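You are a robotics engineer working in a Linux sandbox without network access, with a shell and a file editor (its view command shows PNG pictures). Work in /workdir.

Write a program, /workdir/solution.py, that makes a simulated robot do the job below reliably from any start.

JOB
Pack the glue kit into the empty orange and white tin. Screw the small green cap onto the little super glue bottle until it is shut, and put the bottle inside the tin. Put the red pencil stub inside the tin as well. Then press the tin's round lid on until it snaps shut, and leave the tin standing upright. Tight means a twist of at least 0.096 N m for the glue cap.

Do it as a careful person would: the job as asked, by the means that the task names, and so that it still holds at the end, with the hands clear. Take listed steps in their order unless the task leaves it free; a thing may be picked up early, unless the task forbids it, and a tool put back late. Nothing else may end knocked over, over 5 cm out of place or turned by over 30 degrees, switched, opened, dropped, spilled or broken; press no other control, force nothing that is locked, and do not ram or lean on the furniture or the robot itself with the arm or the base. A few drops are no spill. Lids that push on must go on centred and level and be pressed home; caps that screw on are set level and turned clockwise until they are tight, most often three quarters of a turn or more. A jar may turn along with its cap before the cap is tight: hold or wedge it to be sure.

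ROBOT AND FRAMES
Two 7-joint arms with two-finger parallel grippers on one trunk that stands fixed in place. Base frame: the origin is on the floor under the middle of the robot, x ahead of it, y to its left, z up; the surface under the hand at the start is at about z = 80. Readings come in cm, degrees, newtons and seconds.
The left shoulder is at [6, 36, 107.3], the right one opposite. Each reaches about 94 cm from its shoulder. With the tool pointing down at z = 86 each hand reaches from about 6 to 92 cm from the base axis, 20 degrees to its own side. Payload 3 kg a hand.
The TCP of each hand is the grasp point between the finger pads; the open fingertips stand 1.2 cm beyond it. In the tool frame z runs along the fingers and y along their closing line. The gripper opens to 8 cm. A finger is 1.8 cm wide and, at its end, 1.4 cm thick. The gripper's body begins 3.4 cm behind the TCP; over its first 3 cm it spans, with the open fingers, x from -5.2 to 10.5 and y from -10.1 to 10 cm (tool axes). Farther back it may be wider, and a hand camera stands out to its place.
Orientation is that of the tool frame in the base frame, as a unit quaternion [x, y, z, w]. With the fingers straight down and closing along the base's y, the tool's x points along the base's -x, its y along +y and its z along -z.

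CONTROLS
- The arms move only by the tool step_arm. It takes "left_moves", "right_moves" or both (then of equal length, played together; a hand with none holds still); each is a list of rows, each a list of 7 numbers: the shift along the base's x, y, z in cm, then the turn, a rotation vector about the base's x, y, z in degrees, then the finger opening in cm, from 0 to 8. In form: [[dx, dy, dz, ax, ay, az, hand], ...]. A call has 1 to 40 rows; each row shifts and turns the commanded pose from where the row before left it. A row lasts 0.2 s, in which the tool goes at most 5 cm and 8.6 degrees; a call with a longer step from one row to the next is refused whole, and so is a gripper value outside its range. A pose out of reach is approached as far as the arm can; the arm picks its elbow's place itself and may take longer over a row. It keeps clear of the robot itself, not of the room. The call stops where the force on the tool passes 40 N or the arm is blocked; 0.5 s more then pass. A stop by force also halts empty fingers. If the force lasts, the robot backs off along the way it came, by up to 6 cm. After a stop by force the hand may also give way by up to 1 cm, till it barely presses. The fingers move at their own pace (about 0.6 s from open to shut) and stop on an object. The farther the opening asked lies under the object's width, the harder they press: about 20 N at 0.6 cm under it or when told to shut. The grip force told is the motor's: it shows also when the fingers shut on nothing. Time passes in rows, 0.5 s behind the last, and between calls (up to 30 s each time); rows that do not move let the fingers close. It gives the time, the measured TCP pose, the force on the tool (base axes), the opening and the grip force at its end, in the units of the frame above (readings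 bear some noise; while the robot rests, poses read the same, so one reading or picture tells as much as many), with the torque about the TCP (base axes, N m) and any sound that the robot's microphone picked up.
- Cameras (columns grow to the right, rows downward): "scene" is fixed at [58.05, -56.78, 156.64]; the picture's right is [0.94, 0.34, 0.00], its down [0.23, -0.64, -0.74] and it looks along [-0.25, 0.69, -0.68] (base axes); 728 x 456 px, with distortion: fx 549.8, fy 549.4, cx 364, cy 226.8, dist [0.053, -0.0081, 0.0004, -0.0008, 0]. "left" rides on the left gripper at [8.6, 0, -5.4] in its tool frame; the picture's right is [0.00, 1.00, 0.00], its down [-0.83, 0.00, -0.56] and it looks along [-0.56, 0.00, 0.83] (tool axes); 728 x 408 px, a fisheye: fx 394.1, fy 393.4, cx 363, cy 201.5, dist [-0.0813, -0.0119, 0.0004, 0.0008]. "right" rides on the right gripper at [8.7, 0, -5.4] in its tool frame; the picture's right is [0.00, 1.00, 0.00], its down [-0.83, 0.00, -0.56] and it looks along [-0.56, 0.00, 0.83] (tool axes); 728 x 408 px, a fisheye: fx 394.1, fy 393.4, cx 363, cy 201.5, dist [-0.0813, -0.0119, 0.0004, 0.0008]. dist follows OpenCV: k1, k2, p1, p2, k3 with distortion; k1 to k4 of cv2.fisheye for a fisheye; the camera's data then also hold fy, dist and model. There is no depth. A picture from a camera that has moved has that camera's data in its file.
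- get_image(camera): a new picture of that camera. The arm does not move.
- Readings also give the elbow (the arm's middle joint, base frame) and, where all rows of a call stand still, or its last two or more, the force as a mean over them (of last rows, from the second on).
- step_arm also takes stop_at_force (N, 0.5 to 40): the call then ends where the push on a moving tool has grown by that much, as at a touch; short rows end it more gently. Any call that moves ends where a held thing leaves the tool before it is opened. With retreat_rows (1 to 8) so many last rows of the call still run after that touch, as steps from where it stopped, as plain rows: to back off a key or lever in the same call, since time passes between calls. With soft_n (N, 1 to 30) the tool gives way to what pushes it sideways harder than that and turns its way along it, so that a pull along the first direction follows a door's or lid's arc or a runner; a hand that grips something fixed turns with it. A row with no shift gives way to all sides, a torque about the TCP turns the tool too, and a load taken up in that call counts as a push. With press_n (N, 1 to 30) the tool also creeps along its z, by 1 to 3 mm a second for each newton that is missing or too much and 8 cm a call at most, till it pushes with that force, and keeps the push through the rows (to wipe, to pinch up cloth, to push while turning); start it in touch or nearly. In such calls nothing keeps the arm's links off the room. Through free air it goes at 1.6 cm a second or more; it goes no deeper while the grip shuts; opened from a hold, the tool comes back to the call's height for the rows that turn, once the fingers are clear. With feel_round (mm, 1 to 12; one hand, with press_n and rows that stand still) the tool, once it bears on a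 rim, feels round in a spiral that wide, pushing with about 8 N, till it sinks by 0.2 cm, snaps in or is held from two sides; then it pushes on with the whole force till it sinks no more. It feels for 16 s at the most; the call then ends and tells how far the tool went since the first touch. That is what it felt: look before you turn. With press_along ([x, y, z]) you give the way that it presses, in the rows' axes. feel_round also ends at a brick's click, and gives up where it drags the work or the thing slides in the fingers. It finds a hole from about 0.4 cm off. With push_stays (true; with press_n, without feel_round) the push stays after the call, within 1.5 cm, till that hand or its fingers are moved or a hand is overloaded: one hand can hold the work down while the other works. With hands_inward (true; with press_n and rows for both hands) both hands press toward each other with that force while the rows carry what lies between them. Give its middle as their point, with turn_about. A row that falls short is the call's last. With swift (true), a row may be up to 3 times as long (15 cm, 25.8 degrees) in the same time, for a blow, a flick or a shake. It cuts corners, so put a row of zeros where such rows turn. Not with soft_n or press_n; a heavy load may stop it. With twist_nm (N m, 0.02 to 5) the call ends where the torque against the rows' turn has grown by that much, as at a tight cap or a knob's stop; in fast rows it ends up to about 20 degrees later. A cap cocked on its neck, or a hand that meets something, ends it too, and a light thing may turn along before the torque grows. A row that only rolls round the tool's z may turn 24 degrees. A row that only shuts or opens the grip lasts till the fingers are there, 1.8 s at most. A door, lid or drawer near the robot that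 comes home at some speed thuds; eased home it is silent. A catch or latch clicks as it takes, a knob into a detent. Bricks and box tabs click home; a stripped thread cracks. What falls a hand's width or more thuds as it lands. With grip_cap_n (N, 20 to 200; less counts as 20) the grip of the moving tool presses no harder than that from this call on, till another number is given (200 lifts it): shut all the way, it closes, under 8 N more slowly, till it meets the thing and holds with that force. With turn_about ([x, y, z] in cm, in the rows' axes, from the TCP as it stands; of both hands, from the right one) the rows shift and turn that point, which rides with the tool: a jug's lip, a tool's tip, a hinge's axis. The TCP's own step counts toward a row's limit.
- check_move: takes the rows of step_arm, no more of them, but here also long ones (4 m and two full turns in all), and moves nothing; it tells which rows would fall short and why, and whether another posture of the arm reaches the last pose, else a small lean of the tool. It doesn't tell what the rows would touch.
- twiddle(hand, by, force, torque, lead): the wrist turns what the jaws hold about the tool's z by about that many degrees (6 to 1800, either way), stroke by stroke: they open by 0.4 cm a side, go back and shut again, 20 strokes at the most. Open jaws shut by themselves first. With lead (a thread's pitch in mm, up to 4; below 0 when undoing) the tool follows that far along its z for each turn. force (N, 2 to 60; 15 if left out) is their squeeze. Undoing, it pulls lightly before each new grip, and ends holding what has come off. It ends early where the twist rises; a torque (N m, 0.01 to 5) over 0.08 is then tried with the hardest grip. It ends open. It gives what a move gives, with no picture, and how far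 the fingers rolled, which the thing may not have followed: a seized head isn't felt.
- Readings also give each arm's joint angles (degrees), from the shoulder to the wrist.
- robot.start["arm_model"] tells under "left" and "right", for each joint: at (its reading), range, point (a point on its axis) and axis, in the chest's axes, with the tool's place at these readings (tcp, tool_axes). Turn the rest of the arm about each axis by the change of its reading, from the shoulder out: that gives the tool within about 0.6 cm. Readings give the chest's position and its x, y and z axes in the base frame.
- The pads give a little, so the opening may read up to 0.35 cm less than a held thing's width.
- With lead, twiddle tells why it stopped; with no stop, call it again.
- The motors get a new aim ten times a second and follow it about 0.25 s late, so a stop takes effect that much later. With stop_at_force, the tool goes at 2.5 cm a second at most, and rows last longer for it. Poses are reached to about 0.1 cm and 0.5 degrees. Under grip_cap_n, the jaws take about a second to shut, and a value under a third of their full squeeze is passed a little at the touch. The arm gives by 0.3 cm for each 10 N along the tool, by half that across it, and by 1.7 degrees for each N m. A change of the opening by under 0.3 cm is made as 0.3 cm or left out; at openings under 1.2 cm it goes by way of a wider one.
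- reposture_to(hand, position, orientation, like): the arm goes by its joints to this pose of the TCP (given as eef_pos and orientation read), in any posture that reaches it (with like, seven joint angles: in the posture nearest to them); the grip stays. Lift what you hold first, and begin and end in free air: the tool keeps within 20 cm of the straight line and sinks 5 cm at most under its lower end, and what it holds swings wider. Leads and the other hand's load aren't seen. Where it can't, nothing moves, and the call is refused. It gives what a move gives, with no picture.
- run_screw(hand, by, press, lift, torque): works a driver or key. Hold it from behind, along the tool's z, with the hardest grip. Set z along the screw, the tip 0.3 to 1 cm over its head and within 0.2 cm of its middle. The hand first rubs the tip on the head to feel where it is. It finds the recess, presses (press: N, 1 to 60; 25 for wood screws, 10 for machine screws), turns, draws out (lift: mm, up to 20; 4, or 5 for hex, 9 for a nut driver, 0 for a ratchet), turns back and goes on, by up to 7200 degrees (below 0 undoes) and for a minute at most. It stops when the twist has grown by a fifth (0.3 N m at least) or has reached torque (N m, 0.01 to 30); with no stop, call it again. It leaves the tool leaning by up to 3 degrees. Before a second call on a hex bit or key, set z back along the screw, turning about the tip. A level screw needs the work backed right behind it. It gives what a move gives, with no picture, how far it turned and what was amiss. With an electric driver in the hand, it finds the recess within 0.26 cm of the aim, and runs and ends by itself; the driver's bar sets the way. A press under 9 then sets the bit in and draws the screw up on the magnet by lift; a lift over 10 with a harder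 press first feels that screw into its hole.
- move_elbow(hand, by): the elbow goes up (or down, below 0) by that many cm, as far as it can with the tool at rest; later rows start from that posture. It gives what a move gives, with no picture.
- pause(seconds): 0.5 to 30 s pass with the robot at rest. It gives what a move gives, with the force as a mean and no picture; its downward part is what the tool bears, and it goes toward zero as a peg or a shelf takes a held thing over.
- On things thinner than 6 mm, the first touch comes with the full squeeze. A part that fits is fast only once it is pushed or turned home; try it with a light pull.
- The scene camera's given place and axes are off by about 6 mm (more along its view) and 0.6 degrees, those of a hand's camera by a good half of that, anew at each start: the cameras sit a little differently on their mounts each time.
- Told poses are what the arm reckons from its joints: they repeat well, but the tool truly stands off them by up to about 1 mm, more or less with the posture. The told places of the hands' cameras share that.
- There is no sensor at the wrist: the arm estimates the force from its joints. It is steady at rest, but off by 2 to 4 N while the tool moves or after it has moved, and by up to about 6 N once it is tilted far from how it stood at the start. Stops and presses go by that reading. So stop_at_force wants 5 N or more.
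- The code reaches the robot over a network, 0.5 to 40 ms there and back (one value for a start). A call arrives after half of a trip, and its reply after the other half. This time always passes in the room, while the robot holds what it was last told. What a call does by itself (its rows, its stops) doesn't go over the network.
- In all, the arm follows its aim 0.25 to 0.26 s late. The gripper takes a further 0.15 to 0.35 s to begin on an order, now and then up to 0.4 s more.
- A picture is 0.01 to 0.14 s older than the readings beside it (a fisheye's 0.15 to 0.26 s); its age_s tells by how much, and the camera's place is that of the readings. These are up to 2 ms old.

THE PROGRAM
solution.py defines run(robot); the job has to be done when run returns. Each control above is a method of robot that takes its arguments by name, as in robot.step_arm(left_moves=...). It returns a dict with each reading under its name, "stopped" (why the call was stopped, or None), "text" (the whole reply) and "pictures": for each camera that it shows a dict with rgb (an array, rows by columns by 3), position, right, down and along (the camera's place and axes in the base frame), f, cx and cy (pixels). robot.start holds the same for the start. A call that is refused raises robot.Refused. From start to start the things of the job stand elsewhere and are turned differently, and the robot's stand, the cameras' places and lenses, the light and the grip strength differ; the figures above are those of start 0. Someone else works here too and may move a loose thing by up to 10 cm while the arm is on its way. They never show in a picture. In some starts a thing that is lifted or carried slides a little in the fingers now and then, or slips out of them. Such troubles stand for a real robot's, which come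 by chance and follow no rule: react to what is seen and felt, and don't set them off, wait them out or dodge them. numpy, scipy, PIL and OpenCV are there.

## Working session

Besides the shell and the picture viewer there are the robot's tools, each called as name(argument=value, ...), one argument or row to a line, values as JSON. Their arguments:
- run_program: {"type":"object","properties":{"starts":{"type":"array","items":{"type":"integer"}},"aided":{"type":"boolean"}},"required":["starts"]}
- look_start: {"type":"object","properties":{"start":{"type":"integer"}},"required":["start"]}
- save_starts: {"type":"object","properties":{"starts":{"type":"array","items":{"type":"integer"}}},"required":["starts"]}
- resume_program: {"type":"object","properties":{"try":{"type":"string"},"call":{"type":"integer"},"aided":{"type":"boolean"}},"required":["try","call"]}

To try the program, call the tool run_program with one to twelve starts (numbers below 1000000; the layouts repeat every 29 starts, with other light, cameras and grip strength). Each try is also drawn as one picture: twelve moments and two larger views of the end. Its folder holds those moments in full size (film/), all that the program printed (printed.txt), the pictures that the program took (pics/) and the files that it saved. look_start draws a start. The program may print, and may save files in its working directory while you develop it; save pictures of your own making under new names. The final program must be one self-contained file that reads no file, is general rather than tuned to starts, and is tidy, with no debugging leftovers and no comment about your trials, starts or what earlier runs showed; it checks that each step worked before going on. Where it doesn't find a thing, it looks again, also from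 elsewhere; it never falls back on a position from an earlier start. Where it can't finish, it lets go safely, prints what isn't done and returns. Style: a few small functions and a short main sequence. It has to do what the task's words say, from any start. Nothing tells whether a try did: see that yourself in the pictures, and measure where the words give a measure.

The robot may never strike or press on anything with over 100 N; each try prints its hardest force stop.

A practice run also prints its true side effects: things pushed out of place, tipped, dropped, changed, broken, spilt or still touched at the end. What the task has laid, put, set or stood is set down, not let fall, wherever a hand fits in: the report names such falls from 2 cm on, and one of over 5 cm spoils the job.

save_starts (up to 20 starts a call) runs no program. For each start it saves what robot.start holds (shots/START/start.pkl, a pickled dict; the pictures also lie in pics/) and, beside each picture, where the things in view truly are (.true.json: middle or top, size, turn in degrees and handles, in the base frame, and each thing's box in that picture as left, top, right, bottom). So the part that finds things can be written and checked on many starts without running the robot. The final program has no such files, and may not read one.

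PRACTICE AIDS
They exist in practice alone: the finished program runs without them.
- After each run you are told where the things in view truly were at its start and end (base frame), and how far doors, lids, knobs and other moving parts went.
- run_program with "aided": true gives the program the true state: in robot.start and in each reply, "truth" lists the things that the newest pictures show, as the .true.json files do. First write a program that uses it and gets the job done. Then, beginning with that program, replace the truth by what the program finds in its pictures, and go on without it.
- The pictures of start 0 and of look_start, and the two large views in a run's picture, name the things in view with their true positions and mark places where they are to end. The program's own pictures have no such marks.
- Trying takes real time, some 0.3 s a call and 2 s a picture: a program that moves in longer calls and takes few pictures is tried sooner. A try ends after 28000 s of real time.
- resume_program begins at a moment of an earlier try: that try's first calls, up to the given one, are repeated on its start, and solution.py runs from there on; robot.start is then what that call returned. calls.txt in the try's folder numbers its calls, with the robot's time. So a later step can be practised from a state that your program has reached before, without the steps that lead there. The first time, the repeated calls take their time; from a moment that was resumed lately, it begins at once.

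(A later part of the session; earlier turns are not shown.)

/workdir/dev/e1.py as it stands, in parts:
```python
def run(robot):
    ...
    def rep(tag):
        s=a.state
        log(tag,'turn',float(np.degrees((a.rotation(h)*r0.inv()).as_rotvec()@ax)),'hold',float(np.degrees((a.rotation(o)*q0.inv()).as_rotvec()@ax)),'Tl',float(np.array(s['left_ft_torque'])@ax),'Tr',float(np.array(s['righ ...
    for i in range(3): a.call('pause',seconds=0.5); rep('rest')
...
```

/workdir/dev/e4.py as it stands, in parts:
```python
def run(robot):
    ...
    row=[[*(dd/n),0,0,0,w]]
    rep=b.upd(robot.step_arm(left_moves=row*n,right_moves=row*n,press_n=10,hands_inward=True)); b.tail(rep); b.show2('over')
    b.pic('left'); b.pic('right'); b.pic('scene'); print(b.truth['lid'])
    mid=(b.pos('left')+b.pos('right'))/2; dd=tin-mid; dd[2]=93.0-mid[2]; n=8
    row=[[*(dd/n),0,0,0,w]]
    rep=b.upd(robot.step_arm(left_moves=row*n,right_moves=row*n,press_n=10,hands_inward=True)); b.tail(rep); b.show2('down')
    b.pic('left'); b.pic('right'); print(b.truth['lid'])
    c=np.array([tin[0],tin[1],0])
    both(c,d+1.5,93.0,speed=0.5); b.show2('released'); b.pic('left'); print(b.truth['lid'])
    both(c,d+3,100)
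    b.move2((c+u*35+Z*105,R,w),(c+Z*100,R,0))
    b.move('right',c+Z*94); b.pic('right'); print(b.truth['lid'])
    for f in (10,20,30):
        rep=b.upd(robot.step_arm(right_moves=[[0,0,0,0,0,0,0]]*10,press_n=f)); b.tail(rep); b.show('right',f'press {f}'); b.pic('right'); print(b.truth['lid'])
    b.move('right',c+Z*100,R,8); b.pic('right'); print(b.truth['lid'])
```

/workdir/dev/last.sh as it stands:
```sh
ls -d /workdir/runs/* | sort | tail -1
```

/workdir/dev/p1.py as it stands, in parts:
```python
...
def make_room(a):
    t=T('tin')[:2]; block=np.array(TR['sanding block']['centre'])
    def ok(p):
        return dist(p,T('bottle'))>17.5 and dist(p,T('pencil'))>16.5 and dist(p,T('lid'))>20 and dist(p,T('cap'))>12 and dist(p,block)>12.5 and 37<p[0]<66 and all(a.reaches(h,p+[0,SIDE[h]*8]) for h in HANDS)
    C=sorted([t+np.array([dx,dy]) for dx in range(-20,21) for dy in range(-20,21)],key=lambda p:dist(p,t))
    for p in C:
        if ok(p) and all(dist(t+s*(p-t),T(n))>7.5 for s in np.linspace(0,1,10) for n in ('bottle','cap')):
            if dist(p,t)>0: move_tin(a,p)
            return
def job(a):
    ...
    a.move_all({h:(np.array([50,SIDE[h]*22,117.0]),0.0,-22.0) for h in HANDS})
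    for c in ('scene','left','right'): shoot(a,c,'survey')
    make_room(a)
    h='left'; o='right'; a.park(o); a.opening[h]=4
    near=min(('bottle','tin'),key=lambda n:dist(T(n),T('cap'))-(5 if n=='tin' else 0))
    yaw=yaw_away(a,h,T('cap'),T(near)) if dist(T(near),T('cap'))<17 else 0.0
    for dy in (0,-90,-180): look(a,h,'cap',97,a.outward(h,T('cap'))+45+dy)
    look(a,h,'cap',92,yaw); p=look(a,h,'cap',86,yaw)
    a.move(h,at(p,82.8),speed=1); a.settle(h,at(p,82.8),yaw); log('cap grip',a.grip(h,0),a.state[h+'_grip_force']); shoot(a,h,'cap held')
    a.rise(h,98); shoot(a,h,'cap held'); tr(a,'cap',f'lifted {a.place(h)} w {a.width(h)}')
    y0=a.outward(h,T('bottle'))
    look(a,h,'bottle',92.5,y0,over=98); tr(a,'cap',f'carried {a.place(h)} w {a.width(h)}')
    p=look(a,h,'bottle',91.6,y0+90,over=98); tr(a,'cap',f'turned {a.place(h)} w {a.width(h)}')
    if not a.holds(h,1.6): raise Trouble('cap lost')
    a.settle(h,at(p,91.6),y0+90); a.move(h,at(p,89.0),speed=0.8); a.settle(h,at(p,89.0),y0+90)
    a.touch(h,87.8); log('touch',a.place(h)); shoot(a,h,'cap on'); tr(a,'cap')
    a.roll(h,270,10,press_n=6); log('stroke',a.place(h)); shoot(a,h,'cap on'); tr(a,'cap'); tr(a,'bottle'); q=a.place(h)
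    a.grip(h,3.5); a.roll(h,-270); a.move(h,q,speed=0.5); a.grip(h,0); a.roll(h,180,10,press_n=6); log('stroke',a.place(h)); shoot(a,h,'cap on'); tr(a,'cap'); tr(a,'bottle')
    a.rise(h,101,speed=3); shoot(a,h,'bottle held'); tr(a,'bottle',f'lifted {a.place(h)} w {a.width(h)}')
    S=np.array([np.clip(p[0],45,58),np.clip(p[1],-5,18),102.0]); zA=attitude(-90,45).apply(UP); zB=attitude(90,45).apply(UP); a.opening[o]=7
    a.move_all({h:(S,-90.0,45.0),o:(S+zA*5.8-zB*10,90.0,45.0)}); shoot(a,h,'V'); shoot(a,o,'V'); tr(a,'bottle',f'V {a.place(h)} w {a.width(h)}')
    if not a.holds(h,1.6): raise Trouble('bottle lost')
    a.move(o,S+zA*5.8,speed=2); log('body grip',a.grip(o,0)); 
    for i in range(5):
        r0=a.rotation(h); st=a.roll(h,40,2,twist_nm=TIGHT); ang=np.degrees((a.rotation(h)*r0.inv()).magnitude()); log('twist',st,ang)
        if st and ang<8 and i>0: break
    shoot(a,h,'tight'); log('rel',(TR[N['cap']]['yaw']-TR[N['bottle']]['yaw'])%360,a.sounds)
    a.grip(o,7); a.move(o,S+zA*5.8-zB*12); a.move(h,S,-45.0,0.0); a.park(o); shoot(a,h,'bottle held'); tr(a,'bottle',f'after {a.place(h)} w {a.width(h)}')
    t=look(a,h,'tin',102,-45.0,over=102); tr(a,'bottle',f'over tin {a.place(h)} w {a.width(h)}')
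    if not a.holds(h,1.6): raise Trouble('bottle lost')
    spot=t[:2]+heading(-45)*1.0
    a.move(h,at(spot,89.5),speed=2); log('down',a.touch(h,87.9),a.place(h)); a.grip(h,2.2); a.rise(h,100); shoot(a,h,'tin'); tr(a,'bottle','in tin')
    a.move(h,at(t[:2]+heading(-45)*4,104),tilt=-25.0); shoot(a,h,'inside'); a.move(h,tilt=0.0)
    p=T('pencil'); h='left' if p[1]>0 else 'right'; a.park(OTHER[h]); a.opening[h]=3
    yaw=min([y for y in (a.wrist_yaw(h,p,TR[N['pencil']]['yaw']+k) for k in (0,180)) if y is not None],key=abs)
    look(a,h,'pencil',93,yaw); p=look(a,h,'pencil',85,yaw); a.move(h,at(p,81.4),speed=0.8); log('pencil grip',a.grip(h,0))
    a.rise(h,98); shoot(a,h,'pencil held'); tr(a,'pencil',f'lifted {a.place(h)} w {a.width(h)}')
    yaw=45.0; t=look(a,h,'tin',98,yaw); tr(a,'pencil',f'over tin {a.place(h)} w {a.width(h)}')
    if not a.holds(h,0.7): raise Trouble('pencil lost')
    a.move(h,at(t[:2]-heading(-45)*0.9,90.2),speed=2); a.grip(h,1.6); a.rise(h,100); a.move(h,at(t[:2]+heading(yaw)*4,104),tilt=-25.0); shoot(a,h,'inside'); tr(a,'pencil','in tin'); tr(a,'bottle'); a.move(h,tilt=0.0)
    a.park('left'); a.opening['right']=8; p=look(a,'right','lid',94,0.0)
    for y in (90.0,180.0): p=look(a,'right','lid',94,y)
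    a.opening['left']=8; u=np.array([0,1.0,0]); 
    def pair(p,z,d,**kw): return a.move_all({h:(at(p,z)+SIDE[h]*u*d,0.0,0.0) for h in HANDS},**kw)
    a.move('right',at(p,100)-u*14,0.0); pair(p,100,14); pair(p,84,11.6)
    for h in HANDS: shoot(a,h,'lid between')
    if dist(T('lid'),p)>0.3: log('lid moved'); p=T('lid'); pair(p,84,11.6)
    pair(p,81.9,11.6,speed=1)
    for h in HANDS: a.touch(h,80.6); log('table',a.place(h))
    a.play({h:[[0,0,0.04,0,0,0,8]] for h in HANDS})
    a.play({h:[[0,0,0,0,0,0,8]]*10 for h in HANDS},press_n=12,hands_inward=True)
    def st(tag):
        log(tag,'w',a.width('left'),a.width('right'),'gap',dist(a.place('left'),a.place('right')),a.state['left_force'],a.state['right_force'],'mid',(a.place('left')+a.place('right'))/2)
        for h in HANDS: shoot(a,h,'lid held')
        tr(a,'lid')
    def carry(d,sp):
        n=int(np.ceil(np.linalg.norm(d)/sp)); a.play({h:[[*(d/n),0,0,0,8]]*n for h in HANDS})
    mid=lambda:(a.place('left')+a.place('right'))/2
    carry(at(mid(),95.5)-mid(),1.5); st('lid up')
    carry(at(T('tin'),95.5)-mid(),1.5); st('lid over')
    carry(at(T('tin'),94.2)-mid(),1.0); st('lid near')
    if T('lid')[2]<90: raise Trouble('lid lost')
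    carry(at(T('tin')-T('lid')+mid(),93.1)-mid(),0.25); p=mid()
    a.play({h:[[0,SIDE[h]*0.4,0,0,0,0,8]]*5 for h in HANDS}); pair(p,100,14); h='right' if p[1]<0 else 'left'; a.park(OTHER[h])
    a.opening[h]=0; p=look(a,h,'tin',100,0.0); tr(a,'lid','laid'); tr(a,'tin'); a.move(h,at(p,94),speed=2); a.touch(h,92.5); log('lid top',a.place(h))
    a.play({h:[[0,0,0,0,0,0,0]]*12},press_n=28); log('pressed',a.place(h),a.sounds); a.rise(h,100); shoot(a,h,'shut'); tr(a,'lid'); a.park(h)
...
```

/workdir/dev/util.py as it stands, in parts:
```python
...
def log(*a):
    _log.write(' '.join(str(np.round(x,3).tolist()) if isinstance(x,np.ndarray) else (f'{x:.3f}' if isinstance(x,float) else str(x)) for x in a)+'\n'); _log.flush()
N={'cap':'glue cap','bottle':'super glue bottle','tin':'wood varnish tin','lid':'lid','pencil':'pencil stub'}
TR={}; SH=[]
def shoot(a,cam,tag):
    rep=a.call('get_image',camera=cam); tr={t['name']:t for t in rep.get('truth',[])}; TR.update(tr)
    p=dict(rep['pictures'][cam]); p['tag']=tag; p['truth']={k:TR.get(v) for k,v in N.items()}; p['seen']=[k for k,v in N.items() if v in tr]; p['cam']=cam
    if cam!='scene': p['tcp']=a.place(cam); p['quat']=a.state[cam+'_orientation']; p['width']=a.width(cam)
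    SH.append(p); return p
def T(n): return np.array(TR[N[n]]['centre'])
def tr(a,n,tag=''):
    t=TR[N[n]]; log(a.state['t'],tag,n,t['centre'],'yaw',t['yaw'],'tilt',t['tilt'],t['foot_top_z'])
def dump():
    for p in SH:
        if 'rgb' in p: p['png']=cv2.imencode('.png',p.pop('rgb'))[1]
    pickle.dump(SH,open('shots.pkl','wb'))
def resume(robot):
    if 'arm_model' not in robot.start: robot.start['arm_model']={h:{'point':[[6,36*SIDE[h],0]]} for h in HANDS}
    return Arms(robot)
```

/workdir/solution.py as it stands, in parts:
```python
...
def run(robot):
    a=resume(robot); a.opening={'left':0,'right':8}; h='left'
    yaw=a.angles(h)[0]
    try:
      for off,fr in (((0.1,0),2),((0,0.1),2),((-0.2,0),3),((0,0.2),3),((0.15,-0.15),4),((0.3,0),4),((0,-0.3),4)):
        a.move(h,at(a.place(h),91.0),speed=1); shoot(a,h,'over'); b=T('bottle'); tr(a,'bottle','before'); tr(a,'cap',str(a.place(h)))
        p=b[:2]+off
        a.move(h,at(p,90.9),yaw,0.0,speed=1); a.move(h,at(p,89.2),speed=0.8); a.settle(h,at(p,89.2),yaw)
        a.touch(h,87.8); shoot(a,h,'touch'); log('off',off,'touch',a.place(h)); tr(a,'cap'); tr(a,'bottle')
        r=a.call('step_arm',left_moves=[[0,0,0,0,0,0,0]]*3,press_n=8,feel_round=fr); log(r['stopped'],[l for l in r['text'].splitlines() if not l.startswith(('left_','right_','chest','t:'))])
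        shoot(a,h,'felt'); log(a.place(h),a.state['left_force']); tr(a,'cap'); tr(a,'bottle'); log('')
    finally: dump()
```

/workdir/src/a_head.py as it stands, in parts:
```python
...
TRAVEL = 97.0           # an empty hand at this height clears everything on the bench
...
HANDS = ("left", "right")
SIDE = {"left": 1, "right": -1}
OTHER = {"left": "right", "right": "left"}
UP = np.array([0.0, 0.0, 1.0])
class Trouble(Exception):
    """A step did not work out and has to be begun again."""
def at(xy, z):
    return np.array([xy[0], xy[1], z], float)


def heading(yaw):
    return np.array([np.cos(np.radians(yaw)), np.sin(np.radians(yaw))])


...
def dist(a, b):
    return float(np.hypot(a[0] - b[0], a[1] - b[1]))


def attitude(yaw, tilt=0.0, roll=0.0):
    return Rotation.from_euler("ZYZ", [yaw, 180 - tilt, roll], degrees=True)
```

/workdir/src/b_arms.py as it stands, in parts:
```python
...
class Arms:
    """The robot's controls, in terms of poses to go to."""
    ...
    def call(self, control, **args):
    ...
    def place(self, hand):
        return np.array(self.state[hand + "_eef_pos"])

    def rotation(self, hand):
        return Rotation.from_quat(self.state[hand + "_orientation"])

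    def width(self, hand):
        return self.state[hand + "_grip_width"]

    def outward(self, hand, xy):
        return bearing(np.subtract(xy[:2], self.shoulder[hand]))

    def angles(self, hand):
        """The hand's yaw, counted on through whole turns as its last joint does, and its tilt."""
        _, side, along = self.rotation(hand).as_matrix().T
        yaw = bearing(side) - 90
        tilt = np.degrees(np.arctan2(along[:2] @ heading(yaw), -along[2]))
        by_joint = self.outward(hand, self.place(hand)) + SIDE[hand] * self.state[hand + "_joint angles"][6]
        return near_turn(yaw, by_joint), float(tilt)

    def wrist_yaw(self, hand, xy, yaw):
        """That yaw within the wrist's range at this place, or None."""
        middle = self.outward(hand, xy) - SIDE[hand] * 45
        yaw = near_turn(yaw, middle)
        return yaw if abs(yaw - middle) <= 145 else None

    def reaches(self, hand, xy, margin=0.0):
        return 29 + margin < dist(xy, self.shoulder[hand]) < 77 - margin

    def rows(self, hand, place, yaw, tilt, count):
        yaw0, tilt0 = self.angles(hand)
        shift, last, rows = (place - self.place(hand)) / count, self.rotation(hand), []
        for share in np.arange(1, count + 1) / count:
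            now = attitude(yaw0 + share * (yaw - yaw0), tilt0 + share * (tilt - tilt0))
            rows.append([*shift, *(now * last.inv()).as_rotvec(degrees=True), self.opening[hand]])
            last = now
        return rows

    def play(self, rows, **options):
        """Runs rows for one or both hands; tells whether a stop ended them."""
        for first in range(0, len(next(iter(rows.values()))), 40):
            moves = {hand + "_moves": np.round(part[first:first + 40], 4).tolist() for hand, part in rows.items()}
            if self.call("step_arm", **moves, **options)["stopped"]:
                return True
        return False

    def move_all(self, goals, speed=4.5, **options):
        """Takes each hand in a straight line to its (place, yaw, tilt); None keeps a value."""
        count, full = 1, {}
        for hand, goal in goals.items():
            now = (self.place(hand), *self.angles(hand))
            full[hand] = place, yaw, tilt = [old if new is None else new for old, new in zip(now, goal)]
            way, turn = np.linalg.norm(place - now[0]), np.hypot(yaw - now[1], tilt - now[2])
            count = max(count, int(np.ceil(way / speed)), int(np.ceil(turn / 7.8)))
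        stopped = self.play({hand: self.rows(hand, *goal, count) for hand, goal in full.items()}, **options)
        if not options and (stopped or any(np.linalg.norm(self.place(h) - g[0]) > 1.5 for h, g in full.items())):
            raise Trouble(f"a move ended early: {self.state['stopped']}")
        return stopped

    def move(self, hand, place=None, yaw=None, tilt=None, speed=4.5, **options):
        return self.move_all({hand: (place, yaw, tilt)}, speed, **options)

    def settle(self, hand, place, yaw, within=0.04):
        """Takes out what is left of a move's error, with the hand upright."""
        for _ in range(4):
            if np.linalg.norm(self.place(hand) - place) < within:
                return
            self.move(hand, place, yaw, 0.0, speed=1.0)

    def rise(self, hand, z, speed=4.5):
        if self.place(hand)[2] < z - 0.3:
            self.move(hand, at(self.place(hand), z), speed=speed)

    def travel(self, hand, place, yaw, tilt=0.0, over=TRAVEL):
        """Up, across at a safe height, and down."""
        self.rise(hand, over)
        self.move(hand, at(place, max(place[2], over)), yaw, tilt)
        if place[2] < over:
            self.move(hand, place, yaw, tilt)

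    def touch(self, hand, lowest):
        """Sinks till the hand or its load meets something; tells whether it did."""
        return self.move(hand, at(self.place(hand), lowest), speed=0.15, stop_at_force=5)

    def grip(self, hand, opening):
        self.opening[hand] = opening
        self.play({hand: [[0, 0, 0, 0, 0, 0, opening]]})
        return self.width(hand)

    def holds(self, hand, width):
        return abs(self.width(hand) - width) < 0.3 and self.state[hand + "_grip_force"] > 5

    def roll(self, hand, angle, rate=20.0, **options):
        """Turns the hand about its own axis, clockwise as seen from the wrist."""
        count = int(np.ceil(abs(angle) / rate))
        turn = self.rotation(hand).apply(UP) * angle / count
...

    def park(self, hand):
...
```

```bash
cd /workdir && chmod +x dev/last.sh; cat $(sh dev/last.sh)/log.txt | cut -c1-260
```

```text
37.100 before bottle [69.6, 33.4, 83.9] yaw -116.000 tilt 0 [80.0, 87.8]
37.100 [69.57 33.39 91.05] cap [69.6, 33.4, 89.6] yaw 83.000 tilt 0 [88.2, 91.1]
off (0.1, 0) touch [69.72, 33.4, 88.58]
41.000  cap [69.7, 33.4, 87.2] yaw 83.000 tilt 0 [85.8, 88.6]
41.000  bottle [69.6, 33.4, 83.9] yaw -116.000 tilt 0 [80.0, 87.8]
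None ["left joints allow a turn about the tool's z of: [330.0, -60.0]", 'the left tool went since the first touch: [0.04, -0.15, 0.01]']
[69.81, 33.23, 88.58] [1.7, 2.4, 6.0]
58.100  cap [69.8, 33.3, 87.2] yaw 82.000 tilt 0 [85.8, 88.6]
58.100  bottle [69.6, 33.3, 83.9] yaw -117.000 tilt 1 [80.0, 87.8]

59.200 before bottle [69.7, 33.3, 83.9] yaw -117.000 tilt 0 [80.0, 87.8]
59.200 [69.68 33.2  90.53] cap [69.7, 33.2, 89.1] yaw 83.000 tilt 1 [87.7, 90.6]
off (0, 0.1) touch [69.75, 33.39, 88.58]
64.300  cap [69.8, 33.4, 87.2] yaw 83.000 tilt 0 [85.8, 88.6]
64.300  bottle [69.7, 33.3, 83.9] yaw -117.000 tilt 0 [80.0, 87.8]
None ["left joints allow a turn about the tool's z of: [330.0, -60.0]", 'the left tool went since the first touch: [-0.24, -0.1, -0.23]']
[69.53, 33.26, 88.31] [-1.2, 0.2, 7.6]
81.400  cap [69.6, 33.3, 86.9] yaw 84.000 tilt 1 [85.5, 88.3]
81.400  bottle [69.6, 33.2, 83.9] yaw -109.000 tilt 1 [80.0, 87.8]

82.500 before bottle [69.6, 33.3, 86.2] yaw -109.000 tilt 1 [82.3, 90.1]
82.500 [69.53 33.26 90.6 ] cap [69.6, 33.3, 89.2] yaw 84.000 tilt 1 [87.8, 90.6]
off (-0.2, 0) touch [69.42, 33.31, 88.32]
88.400  cap [69.5, 33.3, 87.0] yaw 84.000 tilt 1 [85.5, 88.4]
88.400  bottle [69.5, 33.3, 83.9] yaw -109.000 tilt 1 [80.0, 87.8]
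None ["left joints allow a turn about the tool's z of: [330.0, -60.0]", 'the left tool went since the first touch: [0.0, 0.31, -0.01]']
[69.45, 33.62, 88.31] [-2.2, 1.3, 8.9]
105.500  cap [69.5, 33.6, 86.9] yaw 84.000 tilt 1 [85.5, 88.4]
105.500  bottle [69.5, 33.6, 83.9] yaw -106.000 tilt 1 [80.0, 87.8]

106.700 before bottle [69.4, 33.7, 86.1] yaw -105.000 tilt 0 [82.2, 90.0]
106.700 [69.4  33.67 90.54] cap [69.4, 33.7, 89.1] yaw 85.000 tilt 0 [87.7, 90.6]
off (0, 0.2) touch [69.4, 33.9, 88.34]
113.700  cap [69.4, 33.9, 86.9] yaw 85.000 tilt 0 [85.5, 88.4]
113.700  bottle [69.4, 33.9, 83.9] yaw -105.000 tilt 0 [80.0, 87.8]
None ["left joints allow a turn about the tool's z of: [330.0, -60.0]", 'the left tool went since the first touch: [-0.03, 0.27, 0.0]']
[69.4, 34.18, 88.34] [-1.6, -0.5, 6.6]
130.800  cap [69.4, 34.2, 86.9] yaw 85.000 tilt 1 [85.5, 88.3]
130.800  bottle [69.4, 34.2, 83.9] yaw -101.000 tilt 1 [80.0, 87.8]

132.000 before bottle [69.4, 34.3, 86.1] yaw -99.000 tilt 1 [82.2, 90.0]
132.000 [69.34 34.28 90.49] cap [69.4, 34.3, 89.1] yaw 86.000 tilt 1 [87.7, 90.5]
off (0.15, -0.15) touch [69.57, 34.13, 88.33]
137.000  cap [69.6, 34.1, 87.0] yaw 86.000 tilt 1 [85.5, 88.4]
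137.000  bottle [69.6, 34.1, 83.9] yaw -99.000 tilt 1 [80.0, 87.8]
None ["left joints allow a turn about the tool's z of: [330.0, -60.0]", 'the left tool went since the first touch: [-0.09, 0.0, -0.01]']
[69.52, 34.11, 88.3] [2.1, 0.3, 5.5]
154.100  cap [69.6, 34.2, 86.9] yaw 87.000 tilt 1 [85.5, 88.3]
154.100  bottle [69.6, 34.2, 83.9] yaw -96.000 tilt 1 [80.0, 87.8]

155.200 before bottle [69.4, 34.2, 86.2] yaw -96.000 tilt 1 [82.2, 90.1]
155.200 [69.38 34.18 90.58] cap [69.4, 34.2, 89.2] yaw 87.000 tilt 1 [87.8, 90.6]
off (0.3, 0) touch [69.73, 34.2, 88.36]
162.200  cap [69.7, 34.2, 86.9] yaw 87.000 tilt 0 [85.5, 88.4]
162.200  bottle [69.7, 34.3, 83.9] yaw -96.000 tilt 0 [80.0, 87.8]
None ["left joints allow a turn about the tool's z of: [330.0, -60.0]", 'the left tool went since the first touch: [-0.14, 0.01, 0.0]']
[69.61, 34.2, 88.32] [2.8, -0.9, 6.1]
179.300  cap [69.7, 34.2, 86.9] yaw 88.000 tilt 0 [85.5, 88.3]
179.300  bottle [69.7, 34.2, 83.9] yaw -93.000 tilt 1 [80.0, 87.8]

180.500 before bottle [69.5, 34.3, 86.1] yaw -94.000 tilt 1 [82.2, 90.0]
180.500 [69.51 34.22 90.5 ] cap [69.6, 34.3, 89.1] yaw 87.000 tilt 1 [87.7, 90.5]
off (0, -0.3) touch [69.5, 34.02, 88.34]
187.500  cap [69.5, 34.0, 86.9] yaw 87.000 tilt 0 [85.5, 88.3]
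187.500  bottle [69.5, 34.1, 83.9] yaw -93.000 tilt 0 [80.0, 87.8]
None ["left joints allow a turn about the tool's z of: [330.0, -60.0]", 'the left tool went since the first touch: [-0.09, -0.02, 0.0]']
[69.44, 33.99, 88.3] [2.2, 0.4, 7.7]
204.600  cap [69.5, 34.0, 86.9] yaw 88.000 tilt 1 [85.5, 88.3]
204.600  bottle [69.5, 34.0, 83.9] yaw -93.000 tilt 1 [80.0, 87.8]
```

```bash
cd /workdir && python3 - <<'E'
s=open('src/b_arms.py').read()
old=s[s.index("    def rows(self"):s.index("    def play(self")]
new='''    def rows(self, hand, place, yaw, tilt, count):
        yaw0, tilt0 = self.angles(hand)
        shift, last, rows = (place - self.place(hand)) / count, self.rotation(hand), []
        askew = (attitude(yaw0, tilt0).inv() * last).as_rotvec()
        for share in np.arange(1, count + 1) / count:
            now = attitude(yaw0 + share * (yaw - yaw0), tilt0 + share * (tilt - tilt0))
            now = now * Rotation.from_rotvec(askew * (1 - share))
            rows.append([*shift, *(now * last.inv()).as_rotvec(degrees=True), self.opening[hand]])
            last = now
        return rows

'''
s=s.replace(old,new)
s=s.replace("""            way, turn = np.linalg.norm(place - now[0]), np.hypot(yaw - now[1], tilt - now[2])
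""","""            askew = np.degrees((attitude(*now[1:]).inv() * self.rotation(hand)).magnitude())
            way, turn = np.linalg.norm(place - now[0]), np.hypot(yaw - now[1], tilt - now[2]) + askew
""")
open('src/b_arms.py','w').write(s)
E
cat > dev/p2.py <<'E'
def look(a,h,n,z,yaw,over=TRAVEL,tag=None):
    for i in range(4):
        p=T(n)
        if dist(a.place(h),p)>3: a.travel(h,at(p,z),yaw,over=over)
        else: a.move(h,at(p,z),yaw,0.0)
        shoot(a,h,tag or n)
        if dist(T(n),p)<0.3: return T(n)
        log(a.state['t'],'MOVED',n,p,T(n),'tcp',a.place(h))
BOXES=[(-2.2,2.2,10.3,3.3),(-3.2,3.2,10.3,5.0),(-5.4,0,1.8,4.4),(0,11.1,2.5,4.9),(-1,1,4.5,-1.2)]
def clearance(p,yaw,obst):
    x=-heading(yaw); y=heading(yaw+90); c=99
    for q,r,top in obst:
        u,v=(q[:2]-p[:2])@x,abs((q[:2]-p[:2])@y)
        for x0,x1,yy,z in BOXES:
            if p[2]+z<top+0.4: c=min(c,np.hypot(max(x0-u,u-x1,0),max(v-yy,0))-r)
    return c
def best_yaw(a,h,p,obst,yaws):
    Y=[a.wrist_yaw(h,p,y) for y in yaws]; Y=[y for y in Y if y is not None]
    return max(Y,key=lambda y:min(clearance(p,y,obst),3)-0.002*abs(y-a.outward(h,p)))
def move_tin(a,to):
    t=T('tin'); h='left' if dist(t,a.shoulder['left'])<dist(t,a.shoulder['right']) else 'right'; a.park(OTHER[h])
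    a.opening[h]=4; t=look(a,h,'tin',99,0.0); off=np.array([0,SIDE[h]*5.0,0])
    a.move(h,at(t+off,95)); a.move(h,at(t+off,91.4),speed=1.5); a.grip(h,0); a.move(h,at(t+off,92.1),speed=0.5); log('tin w',a.width(h))
    a.move(h,at(to+off[:2],92.1),speed=1.2); log('tin w',a.width(h)); a.move(h,at(to+off[:2],91.4),speed=0.3); a.grip(h,4); a.rise(h,99); shoot(a,h,'tin'); tr(a,'tin',f'tin moved to {to}')
def make_room(a):
    t=T('tin')[:2]; block=np.array(TR['sanding block']['centre'])
    def ok(p):
        ob=[(p,5.3,91.7)]
        return (dist(p,T('bottle'))>17 and max(clearance(at(T('pencil'),81.4),TR[N['pencil']]['yaw']+k,ob) for k in (0,180))>1.2 and all(clearance(at(T('lid')[:2]+[0,s*11.6],81.3),0,ob)>1.2 for s in (1,-1))
          and dist(p,T('cap'))>12.2 and (dist(p,block)>12.5 or dist(p,t)==0) and dist(p,T('pencil'))>9 and 37<p[0]<66 and all(a.reaches(h,p+[0,SIDE[h]*8],2) for h in HANDS))
    C=sorted([t+np.array([dx,dy]) for dx in range(-20,21) for dy in range(-20,21)],key=lambda p:dist(p,t))
    for p in C:
        if ok(p) and all(dist(t+s*(p-t),T(n))>7.5 for s in np.linspace(0,1,10) for n in ('bottle','cap')):
            if dist(p,t)>0: move_tin(a,p)
            return
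    log('NO ROOM')
def held(a,h,n,tag):
    shoot(a,h,tag); t=TR[N[n]]; d=a.rotation(h).inv().apply(np.array(t['centre'])-a.place(h))
    log(a.state['t'],tag,n,'in hand',np.round(d,2),'tilt',t['tilt'],'w',a.width(h),'z',t['foot_top_z'],a.sounds); a.sounds=''
    return d
def survey(a):
    for h in HANDS: a.rise(h,105)
    a.move_all({h:(np.array([50,SIDE[h]*22,117.0]),0.0,-22.0) for h in HANDS})
    for c in ('scene','left','right'): shoot(a,c,'survey')
def glue(a):
    h='left'; o='right'; a.park(o); a.opening[h]=4
    for dy in (45,-45,-135): look(a,h,'cap',95,a.outward(h,T('cap'))+dy)
    ob=[(T('tin'),5.3,91.7),(T('bottle'),1.3,85.3),(T('bottle'),0.6,87.8)]
    yaw=best_yaw(a,h,at(T('cap'),82.8),ob,range(0,360,10)); log('cap clearance',clearance(at(T('cap'),82.8),yaw,ob))
    look(a,h,'cap',94,yaw); p=look(a,h,'cap',86,yaw)
    a.move(h,at(p,82.8),speed=1); a.settle(h,at(p,82.8),yaw); log('cap grip',a.grip(h,0),a.state[h+'_grip_force']); held(a,h,'cap','cap gripped')
    a.rise(h,96); held(a,h,'cap','cap lifted')
    if not a.holds(h,1.6): raise Trouble('cap lost')
    y0=a.outward(h,T('bottle'))
    look(a,h,'bottle',92,y0,over=96,tag='bottle')
    p=look(a,h,'bottle',91.6,y0+90,over=96); d=held(a,h,'cap','cap carried')
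    if not a.holds(h,1.6): raise Trouble('cap lost')
    yaw=y0+90
    for k,(u,v) in enumerate([(0,0),(.07,0),(-.07,0),(0,.07),(0,-.07),(.12,.06),(-.12,-.06),(.06,-.12),(-.06,.12)]):
        q=p[:2]-attitude(yaw).apply([d[0]*(abs(d[0])>0.08)+u,d[1]*0+v,0])[:2]
        if k==0: a.settle(h,at(q,91.6),yaw)
        a.move(h,at(q,87.9+d[2]),speed=0.8); a.settle(h,at(q,87.9+d[2]),yaw)
        if k==0: shoot(a,h,'cap over')
        a.touch(h,86.4+d[2]); shoot(a,h,'cap on'); z=TR[N['cap']]['foot_top_z'][0]; log('peck',k,a.place(h),z); 
        if z<85.65: break
        a.move(h,at(q,87.9+d[2]),speed=0.8); shoot(a,h,'cap hung'); p=T('bottle')
    else: raise Trouble('not engaged')
    q=a.place(h); a.move(h,q+[0,0,0.8],speed=0.5); shoot(a,h,'cap engaged'); a.move(h,q,speed=0.3)
    a.roll(h,270,12,press_n=6); shoot(a,h,'screwed'); q=a.place(h)
    a.grip(h,3.5); a.roll(h,-180); a.move(h,q,speed=0.5); a.grip(h,0); a.roll(h,90,12,press_n=6); shoot(a,h,'screwed'); r1=(TR[N['cap']]['yaw']-TR[N['bottle']]['yaw'])%360
    a.roll(h,40,12,press_n=6); shoot(a,h,'screwed');  r2=(TR[N['cap']]['yaw']-TR[N['bottle']]['yaw'])%360; log('rel',r1,r2)
    a.rise(h,101,speed=3); held(a,h,'bottle','bottle lifted')
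    if not a.holds(h,1.6): raise Trouble('bottle lost')
    S=np.array([np.clip(p[0],45,58),np.clip(p[1],-5,18),102.0]); zA=attitude(-90,45).apply(UP); zB=attitude(90,45).apply(UP); a.opening[o]=7
    a.move_all({h:(S,-90.0,45.0),o:(S+zA*5.8-zB*10,90.0,45.0)}); d=held(a,h,'bottle','V'); shoot(a,o,'V other')
    if not a.holds(h,1.6): raise Trouble('bottle lost')
    a.move(o,T('bottle')+zA*1.5,speed=2); log('body grip',a.grip(o,0)); tq=lambda k:float(np.array(a.state[k+'_ft_torque'])@zA)
    t0=tq(o),tq(h); r1=(TR[N['cap']]['yaw']-TR[N['bottle']]['yaw'])%360
    for i in range(3):
        a.play({h:[[0,0,0,*(zA*4),0]]*5},grip_cap_n=22); log('twist',tq(o)-t0[0],tq(h)-t0[1],a.state[h+'_grip_force'],a.state[h+'_force'])
    shoot(a,h,'tight'); log('rel',r1,(TR[N['cap']]['yaw']-TR[N['bottle']]['yaw'])%360,a.sounds)
    a.grip(h,3); log('released',tq(o)-t0[0]); a.roll(h,-60); a.play({h:[[0,0,0,0,0,0,0]]},grip_cap_n=200); a.opening[h]=0
    a.grip(o,7); a.move(o,S+zA*5.8-zB*12); a.move(h,S,-45.0,0.0); a.park(o); held(a,h,'bottle','bottle upright')
    t=look(a,h,'tin',102,-45.0,over=102); d=held(a,h,'bottle','bottle over tin')
    if not a.holds(h,1.6): raise Trouble('bottle lost')
    spot=t[:2]+heading(-45)*1.0
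    a.move(h,at(spot,89.8),speed=2); log('down',a.touch(h,87.9),a.place(h)); a.grip(h,2.2); a.rise(h,102); shoot(a,h,'inside'); tr(a,'bottle','in tin')
    a.move(h,at(t[:2]+heading(-45)*5,100)); shoot(a,h,'inside')
def pencil(a):
    p=T('pencil'); h=min(HANDS,key=lambda h:max(dist(p,a.shoulder[h]),dist(T('tin'),a.shoulder[h]))); a.park(OTHER[h]); a.opening[h]=3
    ob=[(T('tin'),5.3,91.7)]
    yaw=best_yaw(a,h,at(p,81.4),ob,[TR[N['pencil']]['yaw']+k for k in (0,180)])
    look(a,h,'pencil',94,yaw); p=look(a,h,'pencil',85,yaw); a.move(h,at(p,81.4),speed=0.8); log('pencil grip',a.grip(h,0))
    a.rise(h,97); held(a,h,'pencil','pencil lifted')
    if not a.holds(h,0.7): raise Trouble('pencil lost')
    yaw=45.0; t=look(a,h,'tin',98,yaw); held(a,h,'pencil','pencil over tin')
    if not a.holds(h,0.7): raise Trouble('pencil lost')
    a.move(h,at(t[:2]-heading(-45)*0.9,90.2),speed=2); a.grip(h,1.6); a.rise(h,100)
    for y in (45.0,-45.0):
        a.move(h,at(t[:2]+heading(y)*5,100),y); shoot(a,h,'inside')
    tr(a,'pencil','in tin'); tr(a,'bottle')
def lid(a):
    a.park('left'); a.opening['right']=8; p=look(a,'right','lid',94,180.0 if 0 else 90.0)
    for y in (-70.0,0.0): p=look(a,'right','lid',94,y)
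    a.opening['left']=8; u=np.array([0,1.0,0]); 
    def pair(p,z,d,**kw): return a.move_all({h:(at(p,z)+SIDE[h]*u*d,0.0,0.0) for h in HANDS},**kw)
    a.move('right',at(p,100)-u*14,0.0); pair(p,100,14); pair(p,84,11.6)
    for h in HANDS: shoot(a,h,'lid between')
    if dist(T('lid'),p)>0.3: log('lid MOVED'); p=T('lid'); pair(p,84,11.6)
    pair(p,81.9,11.6,speed=1)
    for h in HANDS: a.touch(h,80.6); log('table',a.place(h))
    a.play({h:[[0,0,0.04,0,0,0,8]] for h in HANDS})
    a.play({h:[[0,0,0,0,0,0,8]]*10 for h in HANDS},press_n=12,hands_inward=True)
    mid=lambda:(a.place('left')+a.place('right'))/2
    def st(tag,pic=True):
        for h in HANDS[:2*pic]: shoot(a,h,tag)
        log(a.state['t'],tag,'w',a.width('left'),a.width('right'),'gap',dist(a.place('left'),a.place('right')),a.state['left_force'],a.state['right_force'],'rel',T('lid')-mid(),TR['lid']['tilt'],a.sounds)
    def carry(d,sp):
        n=int(np.ceil(np.linalg.norm(d)/sp)); a.play({h:[[*(d/n),0,0,0,8]]*n for h in HANDS})
    st('lid squeezed',False)
    carry(at(mid(),95.5)-mid(),1.5); st('lid up')
    if T('lid')[2]<90: raise Trouble('lid lost')
    carry(at(T('tin'),95.5)-mid(),1.5); st('lid over')
    if T('lid')[2]<90: raise Trouble('lid lost')
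    carry(at(T('tin'),93.8)-mid(),1.0); st('lid near')
    if T('lid')[2]<90: raise Trouble('lid lost')
    carry(at(T('tin')-T('lid')+mid(),93.1)-mid(),0.25); p=mid()
    a.play({h:[[0,SIDE[h]*0.4,0,0,0,0,8]]*5 for h in HANDS}); pair(p,100,14); h='right' if p[1]<0 else 'left'; a.park(OTHER[h])
    a.opening[h]=0; p=look(a,h,'tin',100,0.0,tag='lid laid'); tr(a,'lid','laid'); tr(a,'tin'); a.move(h,at(p,94),speed=2); a.touch(h,92.5); log('lid top',a.place(h))
    a.play({h:[[0,0,0,0,0,0,0]]*12},press_n=28); log('pressed',a.place(h),a.sounds); a.rise(h,100); shoot(a,h,'shut'); tr(a,'lid'); a.park(h)
def run(robot):
    a=Arms(robot); TR.update({t['name']:t for t in robot.start['truth']})
    try:
        survey(a)
        for step in (make_room,glue,pencil,lid):
            try: step(a)
            except Trouble as e:
                log(a.state['t'],'TROUBLE',e,a.sounds,a.place('left'),a.width('left'),a.place('right'),a.width('right'))
                for h in HANDS: shoot(a,h,'trouble')
                a.call('pause',seconds=3); survey(a)
                for n in N: tr(a,n,'now')
    except Exception as e: log('ERROR',repr(e))
    finally: dump()
E
cat src/a_head.py src/b_arms.py dev/util.py dev/p2.py > solution.py; python3 -m pyflakes solution.py 2>/dev/null; python3 -c "import ast;ast.parse(open('solution.py').read())"
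```

```text
(no output)
```

run_program(
  starts=[3,4],
  aided=true,
)

```text
start 3: the program ran to its end; ended at 180 s after 155 calls; force stops 0; side effects: none; picture: runs/018_start3/film.png
truly, at the start (base frame, cm): super glue bottle middle [47.6, 16.4, 83.9], turned -133.0 degrees; wood varnish tin middle [74.8, 17.0, 85.8], turned 0.0 degrees; pencil stub middle [51.8, -37.2, 80.4], turned -43.0 degrees; lid middle [53.0, -28.0, 80.2], turned -90.0 degrees; sanding block middle [67.5, -17.0, 81.5], turned -82.0 degrees; glue cap middle [57.0, 20.0, 81.4], turned -90.0 degrees; torn glue card middle [70.6, -34.7, 80.0], turned -15.0 degrees
truly, at the end (base frame, cm): wood varnish tin middle [65.8, 10.8, 85.8], turned 2.0 degrees
truly, parts that move: caliper slider slides from 0 (shut) to 150 (open) mm: 0 at the start, 0 to 0 on the way, 0 at the end; bar clamp screw handle turns from -432 (shut) to 4032 (open) degrees: 0 at the start, 0 to 0 on the way, 0 at the end; bar clamp clutch lever turns from 0 (shut) to 14 (open) degrees: -0 at the start, -0 to -0 on the way, -0 at the end; bar clamp jaw slides from 30 (shut) to 325 (open) mm: 122.5 at the start, 122.5 to 122.5 on the way, 122.5 at the end; bar clamp pad slides from -3 (shut) to 28 (open) mm: 0 at the start, 0 to 0 on the way, 0 at the end

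start 4: the program ran to its end; ended at 166 s after 141 calls; force stops 0; side effects: none; picture: runs/018_start4/film.png
truly, at the start (base frame, cm): super glue bottle middle [59.7, 16.4, 83.9], turned 106.0 degrees; wood varnish tin middle [51.9, 0.4, 85.8], turned 174.0 degrees; pencil stub middle [42.2, -37.1, 80.4], turned -126.0 degrees; sanding block middle [62.5, -17.0, 81.5], turned -82.0 degrees; glue cap middle [52.0, 20.0, 81.4], turned -90.0 degrees; lid middle [48.0, -28.0, 80.2], turned -90.0 degrees; pine spacer block middle [76.5, 35.0, 80.9], turned -10.0 degrees; torn glue card middle [65.6, -34.7, 80.0], turned -15.0 degrees; clamping batten middle [84.5, 35.0, 80.9], turned -84.0 degrees
truly, at the end (base frame, cm): wood varnish tin middle [52.0, 0.4, 85.8], turned 174.0 degrees; maple test piece middle [64.0, -63.5, 80.9], turned -86.0 degrees; torn glue card middle [65.6, -34.7, 80.0], turned -15.0 degrees
truly, parts that move: bar clamp screw handle turns from -432 (shut) to 4032 (open) degrees: 0 at the start, 0 to 0 on the way, 0 at the end; caliper slider slides from 0 (shut) to 150 (open) mm: 0 at the start, 0 to 0 on the way, 0 at the end; bar clamp clutch lever turns from 0 (shut) to 14 (open) degrees: -0 at the start, -0 to -0 on the way, -0 at the end; bar clamp jaw slides from 30 (shut) to 325 (open) mm: 122.5 at the start, 122.5 to 122.5 on the way, 122.5 at the end; bar clamp pad slides from -3 (shut) to 28 (open) mm: 0 at the start, 0 to 0 on the way, 0 at the end; caliper power button slides from 0 (shut) to 1 (open) mm: -0 at the start, -0 to -0 on the way, -0 at the end; caliper zero button slides from 0 (shut) to 1 (open) mm: -0 at the start, -0 to -0 on the way, -0 at the end
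```

```bash
cd /workdir; for d in runs/018_*; do echo == $d; cat $d/log.txt | cut -c1-200; done
```

```text
== runs/018_start3
6.400 MOVED tin [74.8, 17.0, 85.8] [74.2, 26.4, 85.8] tcp [74.75, 17.02, 99.01]
tin w 0.430
tin w 0.430
20.000 tin moved to [65.8 11. ] tin [65.8, 10.9, 85.8] yaw 2.000 tilt 0 [80.0, 91.7]
cap clearance 1.755
cap grip 1.540 36.500
38.200 cap gripped cap in hand [0.03, 0.01, 1.43] tilt 0 w 1.540 z [80.0, 82.8] 
39.300 cap lifted cap in hand [0.01, -0.03, 1.44] tilt 0 w 1.540 z [93.1, 95.9] 
44.200 cap carried cap in hand [0.11, -0.02, 1.38] tilt 0 w 1.540 z [88.8, 91.6] 
peck 0 [47.65, 16.47, 88.35] 85.500
rel 174.000 153.000
68.300 bottle lifted bottle in hand [-0.16, 0.0, 4.16] tilt 1 w 1.540 z [92.6, 100.5] 
71.600 V bottle in hand [-0.1, 0.0, 4.18] tilt 45 w 1.540 z [95.2, 103.2] 
body grip 2.430
twist 0.049 -0.113 22.400 [1.5, -1.8, -0.6]
twist 0.078 -0.148 22.500 [2.6, -0.5, -0.4]
twist 0.071 0.028 22.800 [0.2, -3.1, 0.3]
rel 157.000 146.000 
released 0.078
90.500 bottle upright bottle in hand [-0.11, 0.08, 4.15] tilt 1 w 1.570 z [93.9, 101.7] 
92.000 bottle over tin bottle in hand [-0.12, -0.03, 4.19] tilt 1 w 1.570 z [93.9, 101.8] 
down True [66.55, 10.15, 88.46]
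100.000 in tin bottle [66.7, 10.2, 84.3] yaw -88.000 tilt 0 [80.4, 88.2]
pencil grip 0.660
112.400 pencil lifted pencil in hand [-0.0, -0.06, 0.97] tilt 1 w 0.650 z [95.6, 96.4] 
115.500 pencil over tin pencil in hand [0.06, -0.06, 0.84] tilt 1 w 0.650 z [96.8, 97.6] 
122.900 in tin pencil [65.2, 11.4, 80.8] yaw 45.000 tilt 0 [80.4, 81.2]
122.900  bottle [66.7, 10.2, 84.3] yaw -88.000 tilt 0 [80.4, 88.2]
table [53.09, -16.39, 81.19]
table [52.95, -39.57, 81.23]
151.100 lid squeezed w 7.850 7.850 gap 20.963 [0.2, 11.5, 1.5] [-0.1, -12.2, -0.5] rel [-0.08, -0.02, -1.07] 0 heard: thud
153.700 lid up w 7.860 7.860 gap 20.862 [-0.4, 9.3, -0.3] [0.6, -10.1, -0.5] rel [0.04, -0.04, -1.06] 1 heard: thud
159.800 lid over w 7.880 7.890 gap 20.980 [-0.1, 7.1, -0.1] [0.6, -8.3, 0.9] rel [0.04, 0.09, -1.055] 1 heard: thud
160.800 lid near w 7.880 7.880 gap 20.941 [1.3, 8.3, 0.5] [0.4, -7.5, 0.0] rel [0.09, 0.07, -1.035] 1 heard: thud
169.500 laid lid [65.7, 10.8, 92.1] yaw -90.000 tilt 0 [91.9, 92.2]
169.500  tin [65.7, 10.8, 85.8] yaw 2.000 tilt 0 [80.0, 91.7]
lid top [65.68, 10.86, 93.44]
pressed [65.77, 10.77, 93.27] heard: thudheard: snap
176.300  lid [65.8, 10.8, 91.9] yaw -90.000 tilt 0 [91.8, 92.1]
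== runs/018_start4
cap clearance 2.854
cap grip 1.560 30.400
21.000 cap gripped cap in hand [0.03, 0.02, 1.38] tilt 0 w 1.560 z [80.0, 82.8] 
22.100 cap lifted cap in hand [-0.02, 0.05, 1.39] tilt 0 w 1.560 z [93.2, 96.0] 
27.200 cap carried cap in hand [0.07, 0.01, 1.37] tilt 0 w 1.560 z [88.8, 91.6] 
peck 0 [59.74, 16.37, 88.31] 85.500
rel 263.000 248.000
53.000 bottle lifted bottle in hand [-0.05, 0.01, 4.23] tilt 0 w 1.560 z [92.5, 100.3] 
56.200 V bottle in hand [-0.1, 0.03, 4.21] tilt 45 w 1.560 z [95.3, 103.0] 
body grip 2.440
twist -0.007 -0.191 18.800 [2.6, -1.4, 0.6]
twist -0.021 -0.141 18.200 [1.7, -3.7, 1.0]
twist 0.064 -0.021 18.900 [2.7, -1.5, 2.4]
rel 247.000 235.000 
released 0.000
75.400 bottle upright bottle in hand [-0.02, 0.05, 4.19] tilt 0 w 1.590 z [93.9, 101.7] 
76.800 bottle over tin bottle in hand [-0.03, 0.09, 4.19] tilt 0 w 1.590 z [93.8, 101.7] 
down True [52.67, -0.38, 88.51]
84.500 in tin bottle [52.7, -0.3, 84.3] yaw 147.000 tilt 0 [80.4, 88.2]
pencil grip 0.670
97.600 pencil lifted pencil in hand [0.01, 0.01, 1.02] tilt 1 w 0.670 z [95.6, 96.5] 
100.700 pencil over tin pencil in hand [0.02, -0.02, 0.95] tilt 0 w 0.670 z [96.7, 97.5] 
108.800 in tin pencil [51.3, 1.1, 80.8] yaw -136.000 tilt 0 [80.4, 81.2]
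108.800  bottle [52.7, -0.3, 84.3] yaw 147.000 tilt 0 [80.4, 88.2]
table [47.98, -16.4, 81.23]
table [47.93, -39.66, 81.25]
135.900 lid squeezed w 7.820 7.800 gap 20.781 [-1.4, 10.6, 1.3] [-0.4, -13.4, -1.5] rel [-0.065, 0.02, -1.09] 0 heard: thud
138.400 lid up w 7.820 7.820 gap 20.802 [0.3, 9.1, -0.6] [0.6, -12.3, -1.1] rel [0.045, -0.03, -1.075] 1 heard: thud
143.000 lid over w 7.800 7.800 gap 20.880 [-0.9, 11.7, 0.3] [0.0, -14.6, -1.7] rel [0.075, 0.02, -1.165] 0 heard: thud
143.900 lid near w 7.820 7.820 gap 20.820 [-1.2, 11.0, -0.6] [1.8, -14.0, 0.0] rel [0.025, -0.01, -1.14] 0 heard: thud
155.400 laid lid [51.9, 0.4, 92.1] yaw -90.000 tilt 0 [91.9, 92.2]
155.400  tin [51.9, 0.4, 85.8] yaw 174.000 tilt 0 [80.0, 91.7]
lid top [51.98, 0.36, 93.46]
pressed [52.02, 0.31, 93.41] heard: thudheard: snap
162.300  lid [51.9, 0.3, 92.1] yaw -90.000 tilt 0 [91.9, 92.2]
```

```bash
cd /workdir && tail -16 runs/018_start4/calls.txt; cat > dev/e3.py <<'E'
def run(robot):
    a=resume(robot); h='left'; a.opening={'left':0,'right':8}
    def rep(tag):
        log(tag,a.place(h),a.state[h+'_force'],a.sounds); a.sounds=''
    def lidz():
        shoot(a,h,'x'); tr(a,'lid'); tr(a,'tin')
    rep('start'); p=a.place(h)
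    for f in (6,10,14,18,22,26,30,30):
        a.play({h:[[0,0,0,0,0,0,0]]*10},press_n=f); rep(f'press {f}')
    lidz(); a.rise(h,96); lidz()
    for d in ((3,0),(-3,0),(0,3),(0,-3),(0,0)):
        a.move(h,at(p[:2]+d,94.2)); a.touch(h,92.5); rep(f'touch {d}'); a.play({h:[[0,0,0,0,0,0,0]]*15},press_n=30); rep('pressed'); a.rise(h,95); lidz()
    dump()
E
cat src/a_head.py src/b_arms.py dev/util.py dev/e3.py > solution.py
```

```text
126 144.0 s get_image
127 144.0 s get_image
128 145.1 s step_arm
129 146.7 s step_arm
130 148.3 s step_arm
131 149.8 s step_arm
132 152.8 s step_arm
133 155.4 s step_arm
134 155.4 s get_image
135 156.8 s step_arm
136 158.4 s step_arm
137 161.4 s step_arm
138 162.3 s step_arm
139 162.3 s get_image
140 163.0 s step_arm
141 166.0 s step_arm
```

resume_program(
  try="runs/018_start4",
  call=136,
  aided=true,
)

```text
start 4: the program ran to its end; ended at 219 s after 36 calls; force stops 0; side effects: none; picture: runs/019_start4/film.png
truly, at the start (base frame, cm): super glue bottle middle [59.7, 16.4, 83.9], turned 106.0 degrees; wood varnish tin middle [51.9, 0.4, 85.8], turned 174.0 degrees; pencil stub middle [42.2, -37.1, 80.4], turned -126.0 degrees; sanding block middle [62.5, -17.0, 81.5], turned -82.0 degrees; glue cap middle [52.0, 20.0, 81.4], turned -90.0 degrees; lid middle [48.0, -28.0, 80.2], turned -90.0 degrees; pine spacer block middle [76.5, 35.0, 80.9], turned -10.0 degrees; torn glue card middle [65.6, -34.7, 80.0], turned -15.0 degrees; clamping batten middle [84.5, 35.0, 80.9], turned -84.0 degrees
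truly, at the end (base frame, cm): super glue bottle middle [53.1, -0.7, 84.3], turned 146.0 degrees; wood varnish tin middle [52.3, -0.1, 85.8], turned 174.0 degrees; lid middle [52.3, -0.1, 92.1], turned -90.0 degrees; sanding block middle [62.5, -17.0, 81.5], turned -82.0 degrees; bar clamp screw handle middle [76.4, -7.9, 81.3], turned to 0.0 degrees (shut -432.0, open 4032.0); bar clamp clutch lever middle [83.1, -12.9, 81.3], turned to -0.0 degrees (shut 0.0, open 14.0); bar clamp pad middle [80.6, -18.6, 81.3], slid to 0.0 (shut -0.3, open 2.8); bar clamp jaw middle [84.6, -14.1, 81.3], slid to 12.25 (shut 3.0, open 32.5); torn glue card middle [65.6, -34.7, 80.0], turned -15.0 degrees; digital caliper middle [90.4, -1.9, 80.4], turned -89.0 degrees; caliper slider middle [91.3, 5.1, 80.8], slid to 0.0 (shut 0.0, open 15.0); bar clamp middle [81.9, -10.8, 81.3], turned -69.0 degrees; maple test piece middle [64.0, -63.5, 80.9], turned -86.0 degrees; pine spacer block middle [76.5, 35.0, 80.9], turned -10.0 degrees; card shim middle [78.5, -32.5, 80.0], turned -78.0 degrees
truly, parts that move: bar clamp screw handle turns from -432 (shut) to 4032 (open) degrees: 0 at the start, 0 to 0 on the way, 0 at the end; caliper slider slides from 0 (shut) to 150 (open) mm: 0 at the start, 0 to 0 on the way, 0 at the end; bar clamp clutch lever turns from 0 (shut) to 14 (open) degrees: -0 at the start, -0 to -0 on the way, -0 at the end; bar clamp jaw slides from 30 (shut) to 325 (open) mm: 122.5 at the start, 122.5 to 122.5 on the way, 122.5 at the end; bar clamp pad slides from -3 (shut) to 28 (open) mm: 0 at the start, 0 to 0 on the way, 0 at the end
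```

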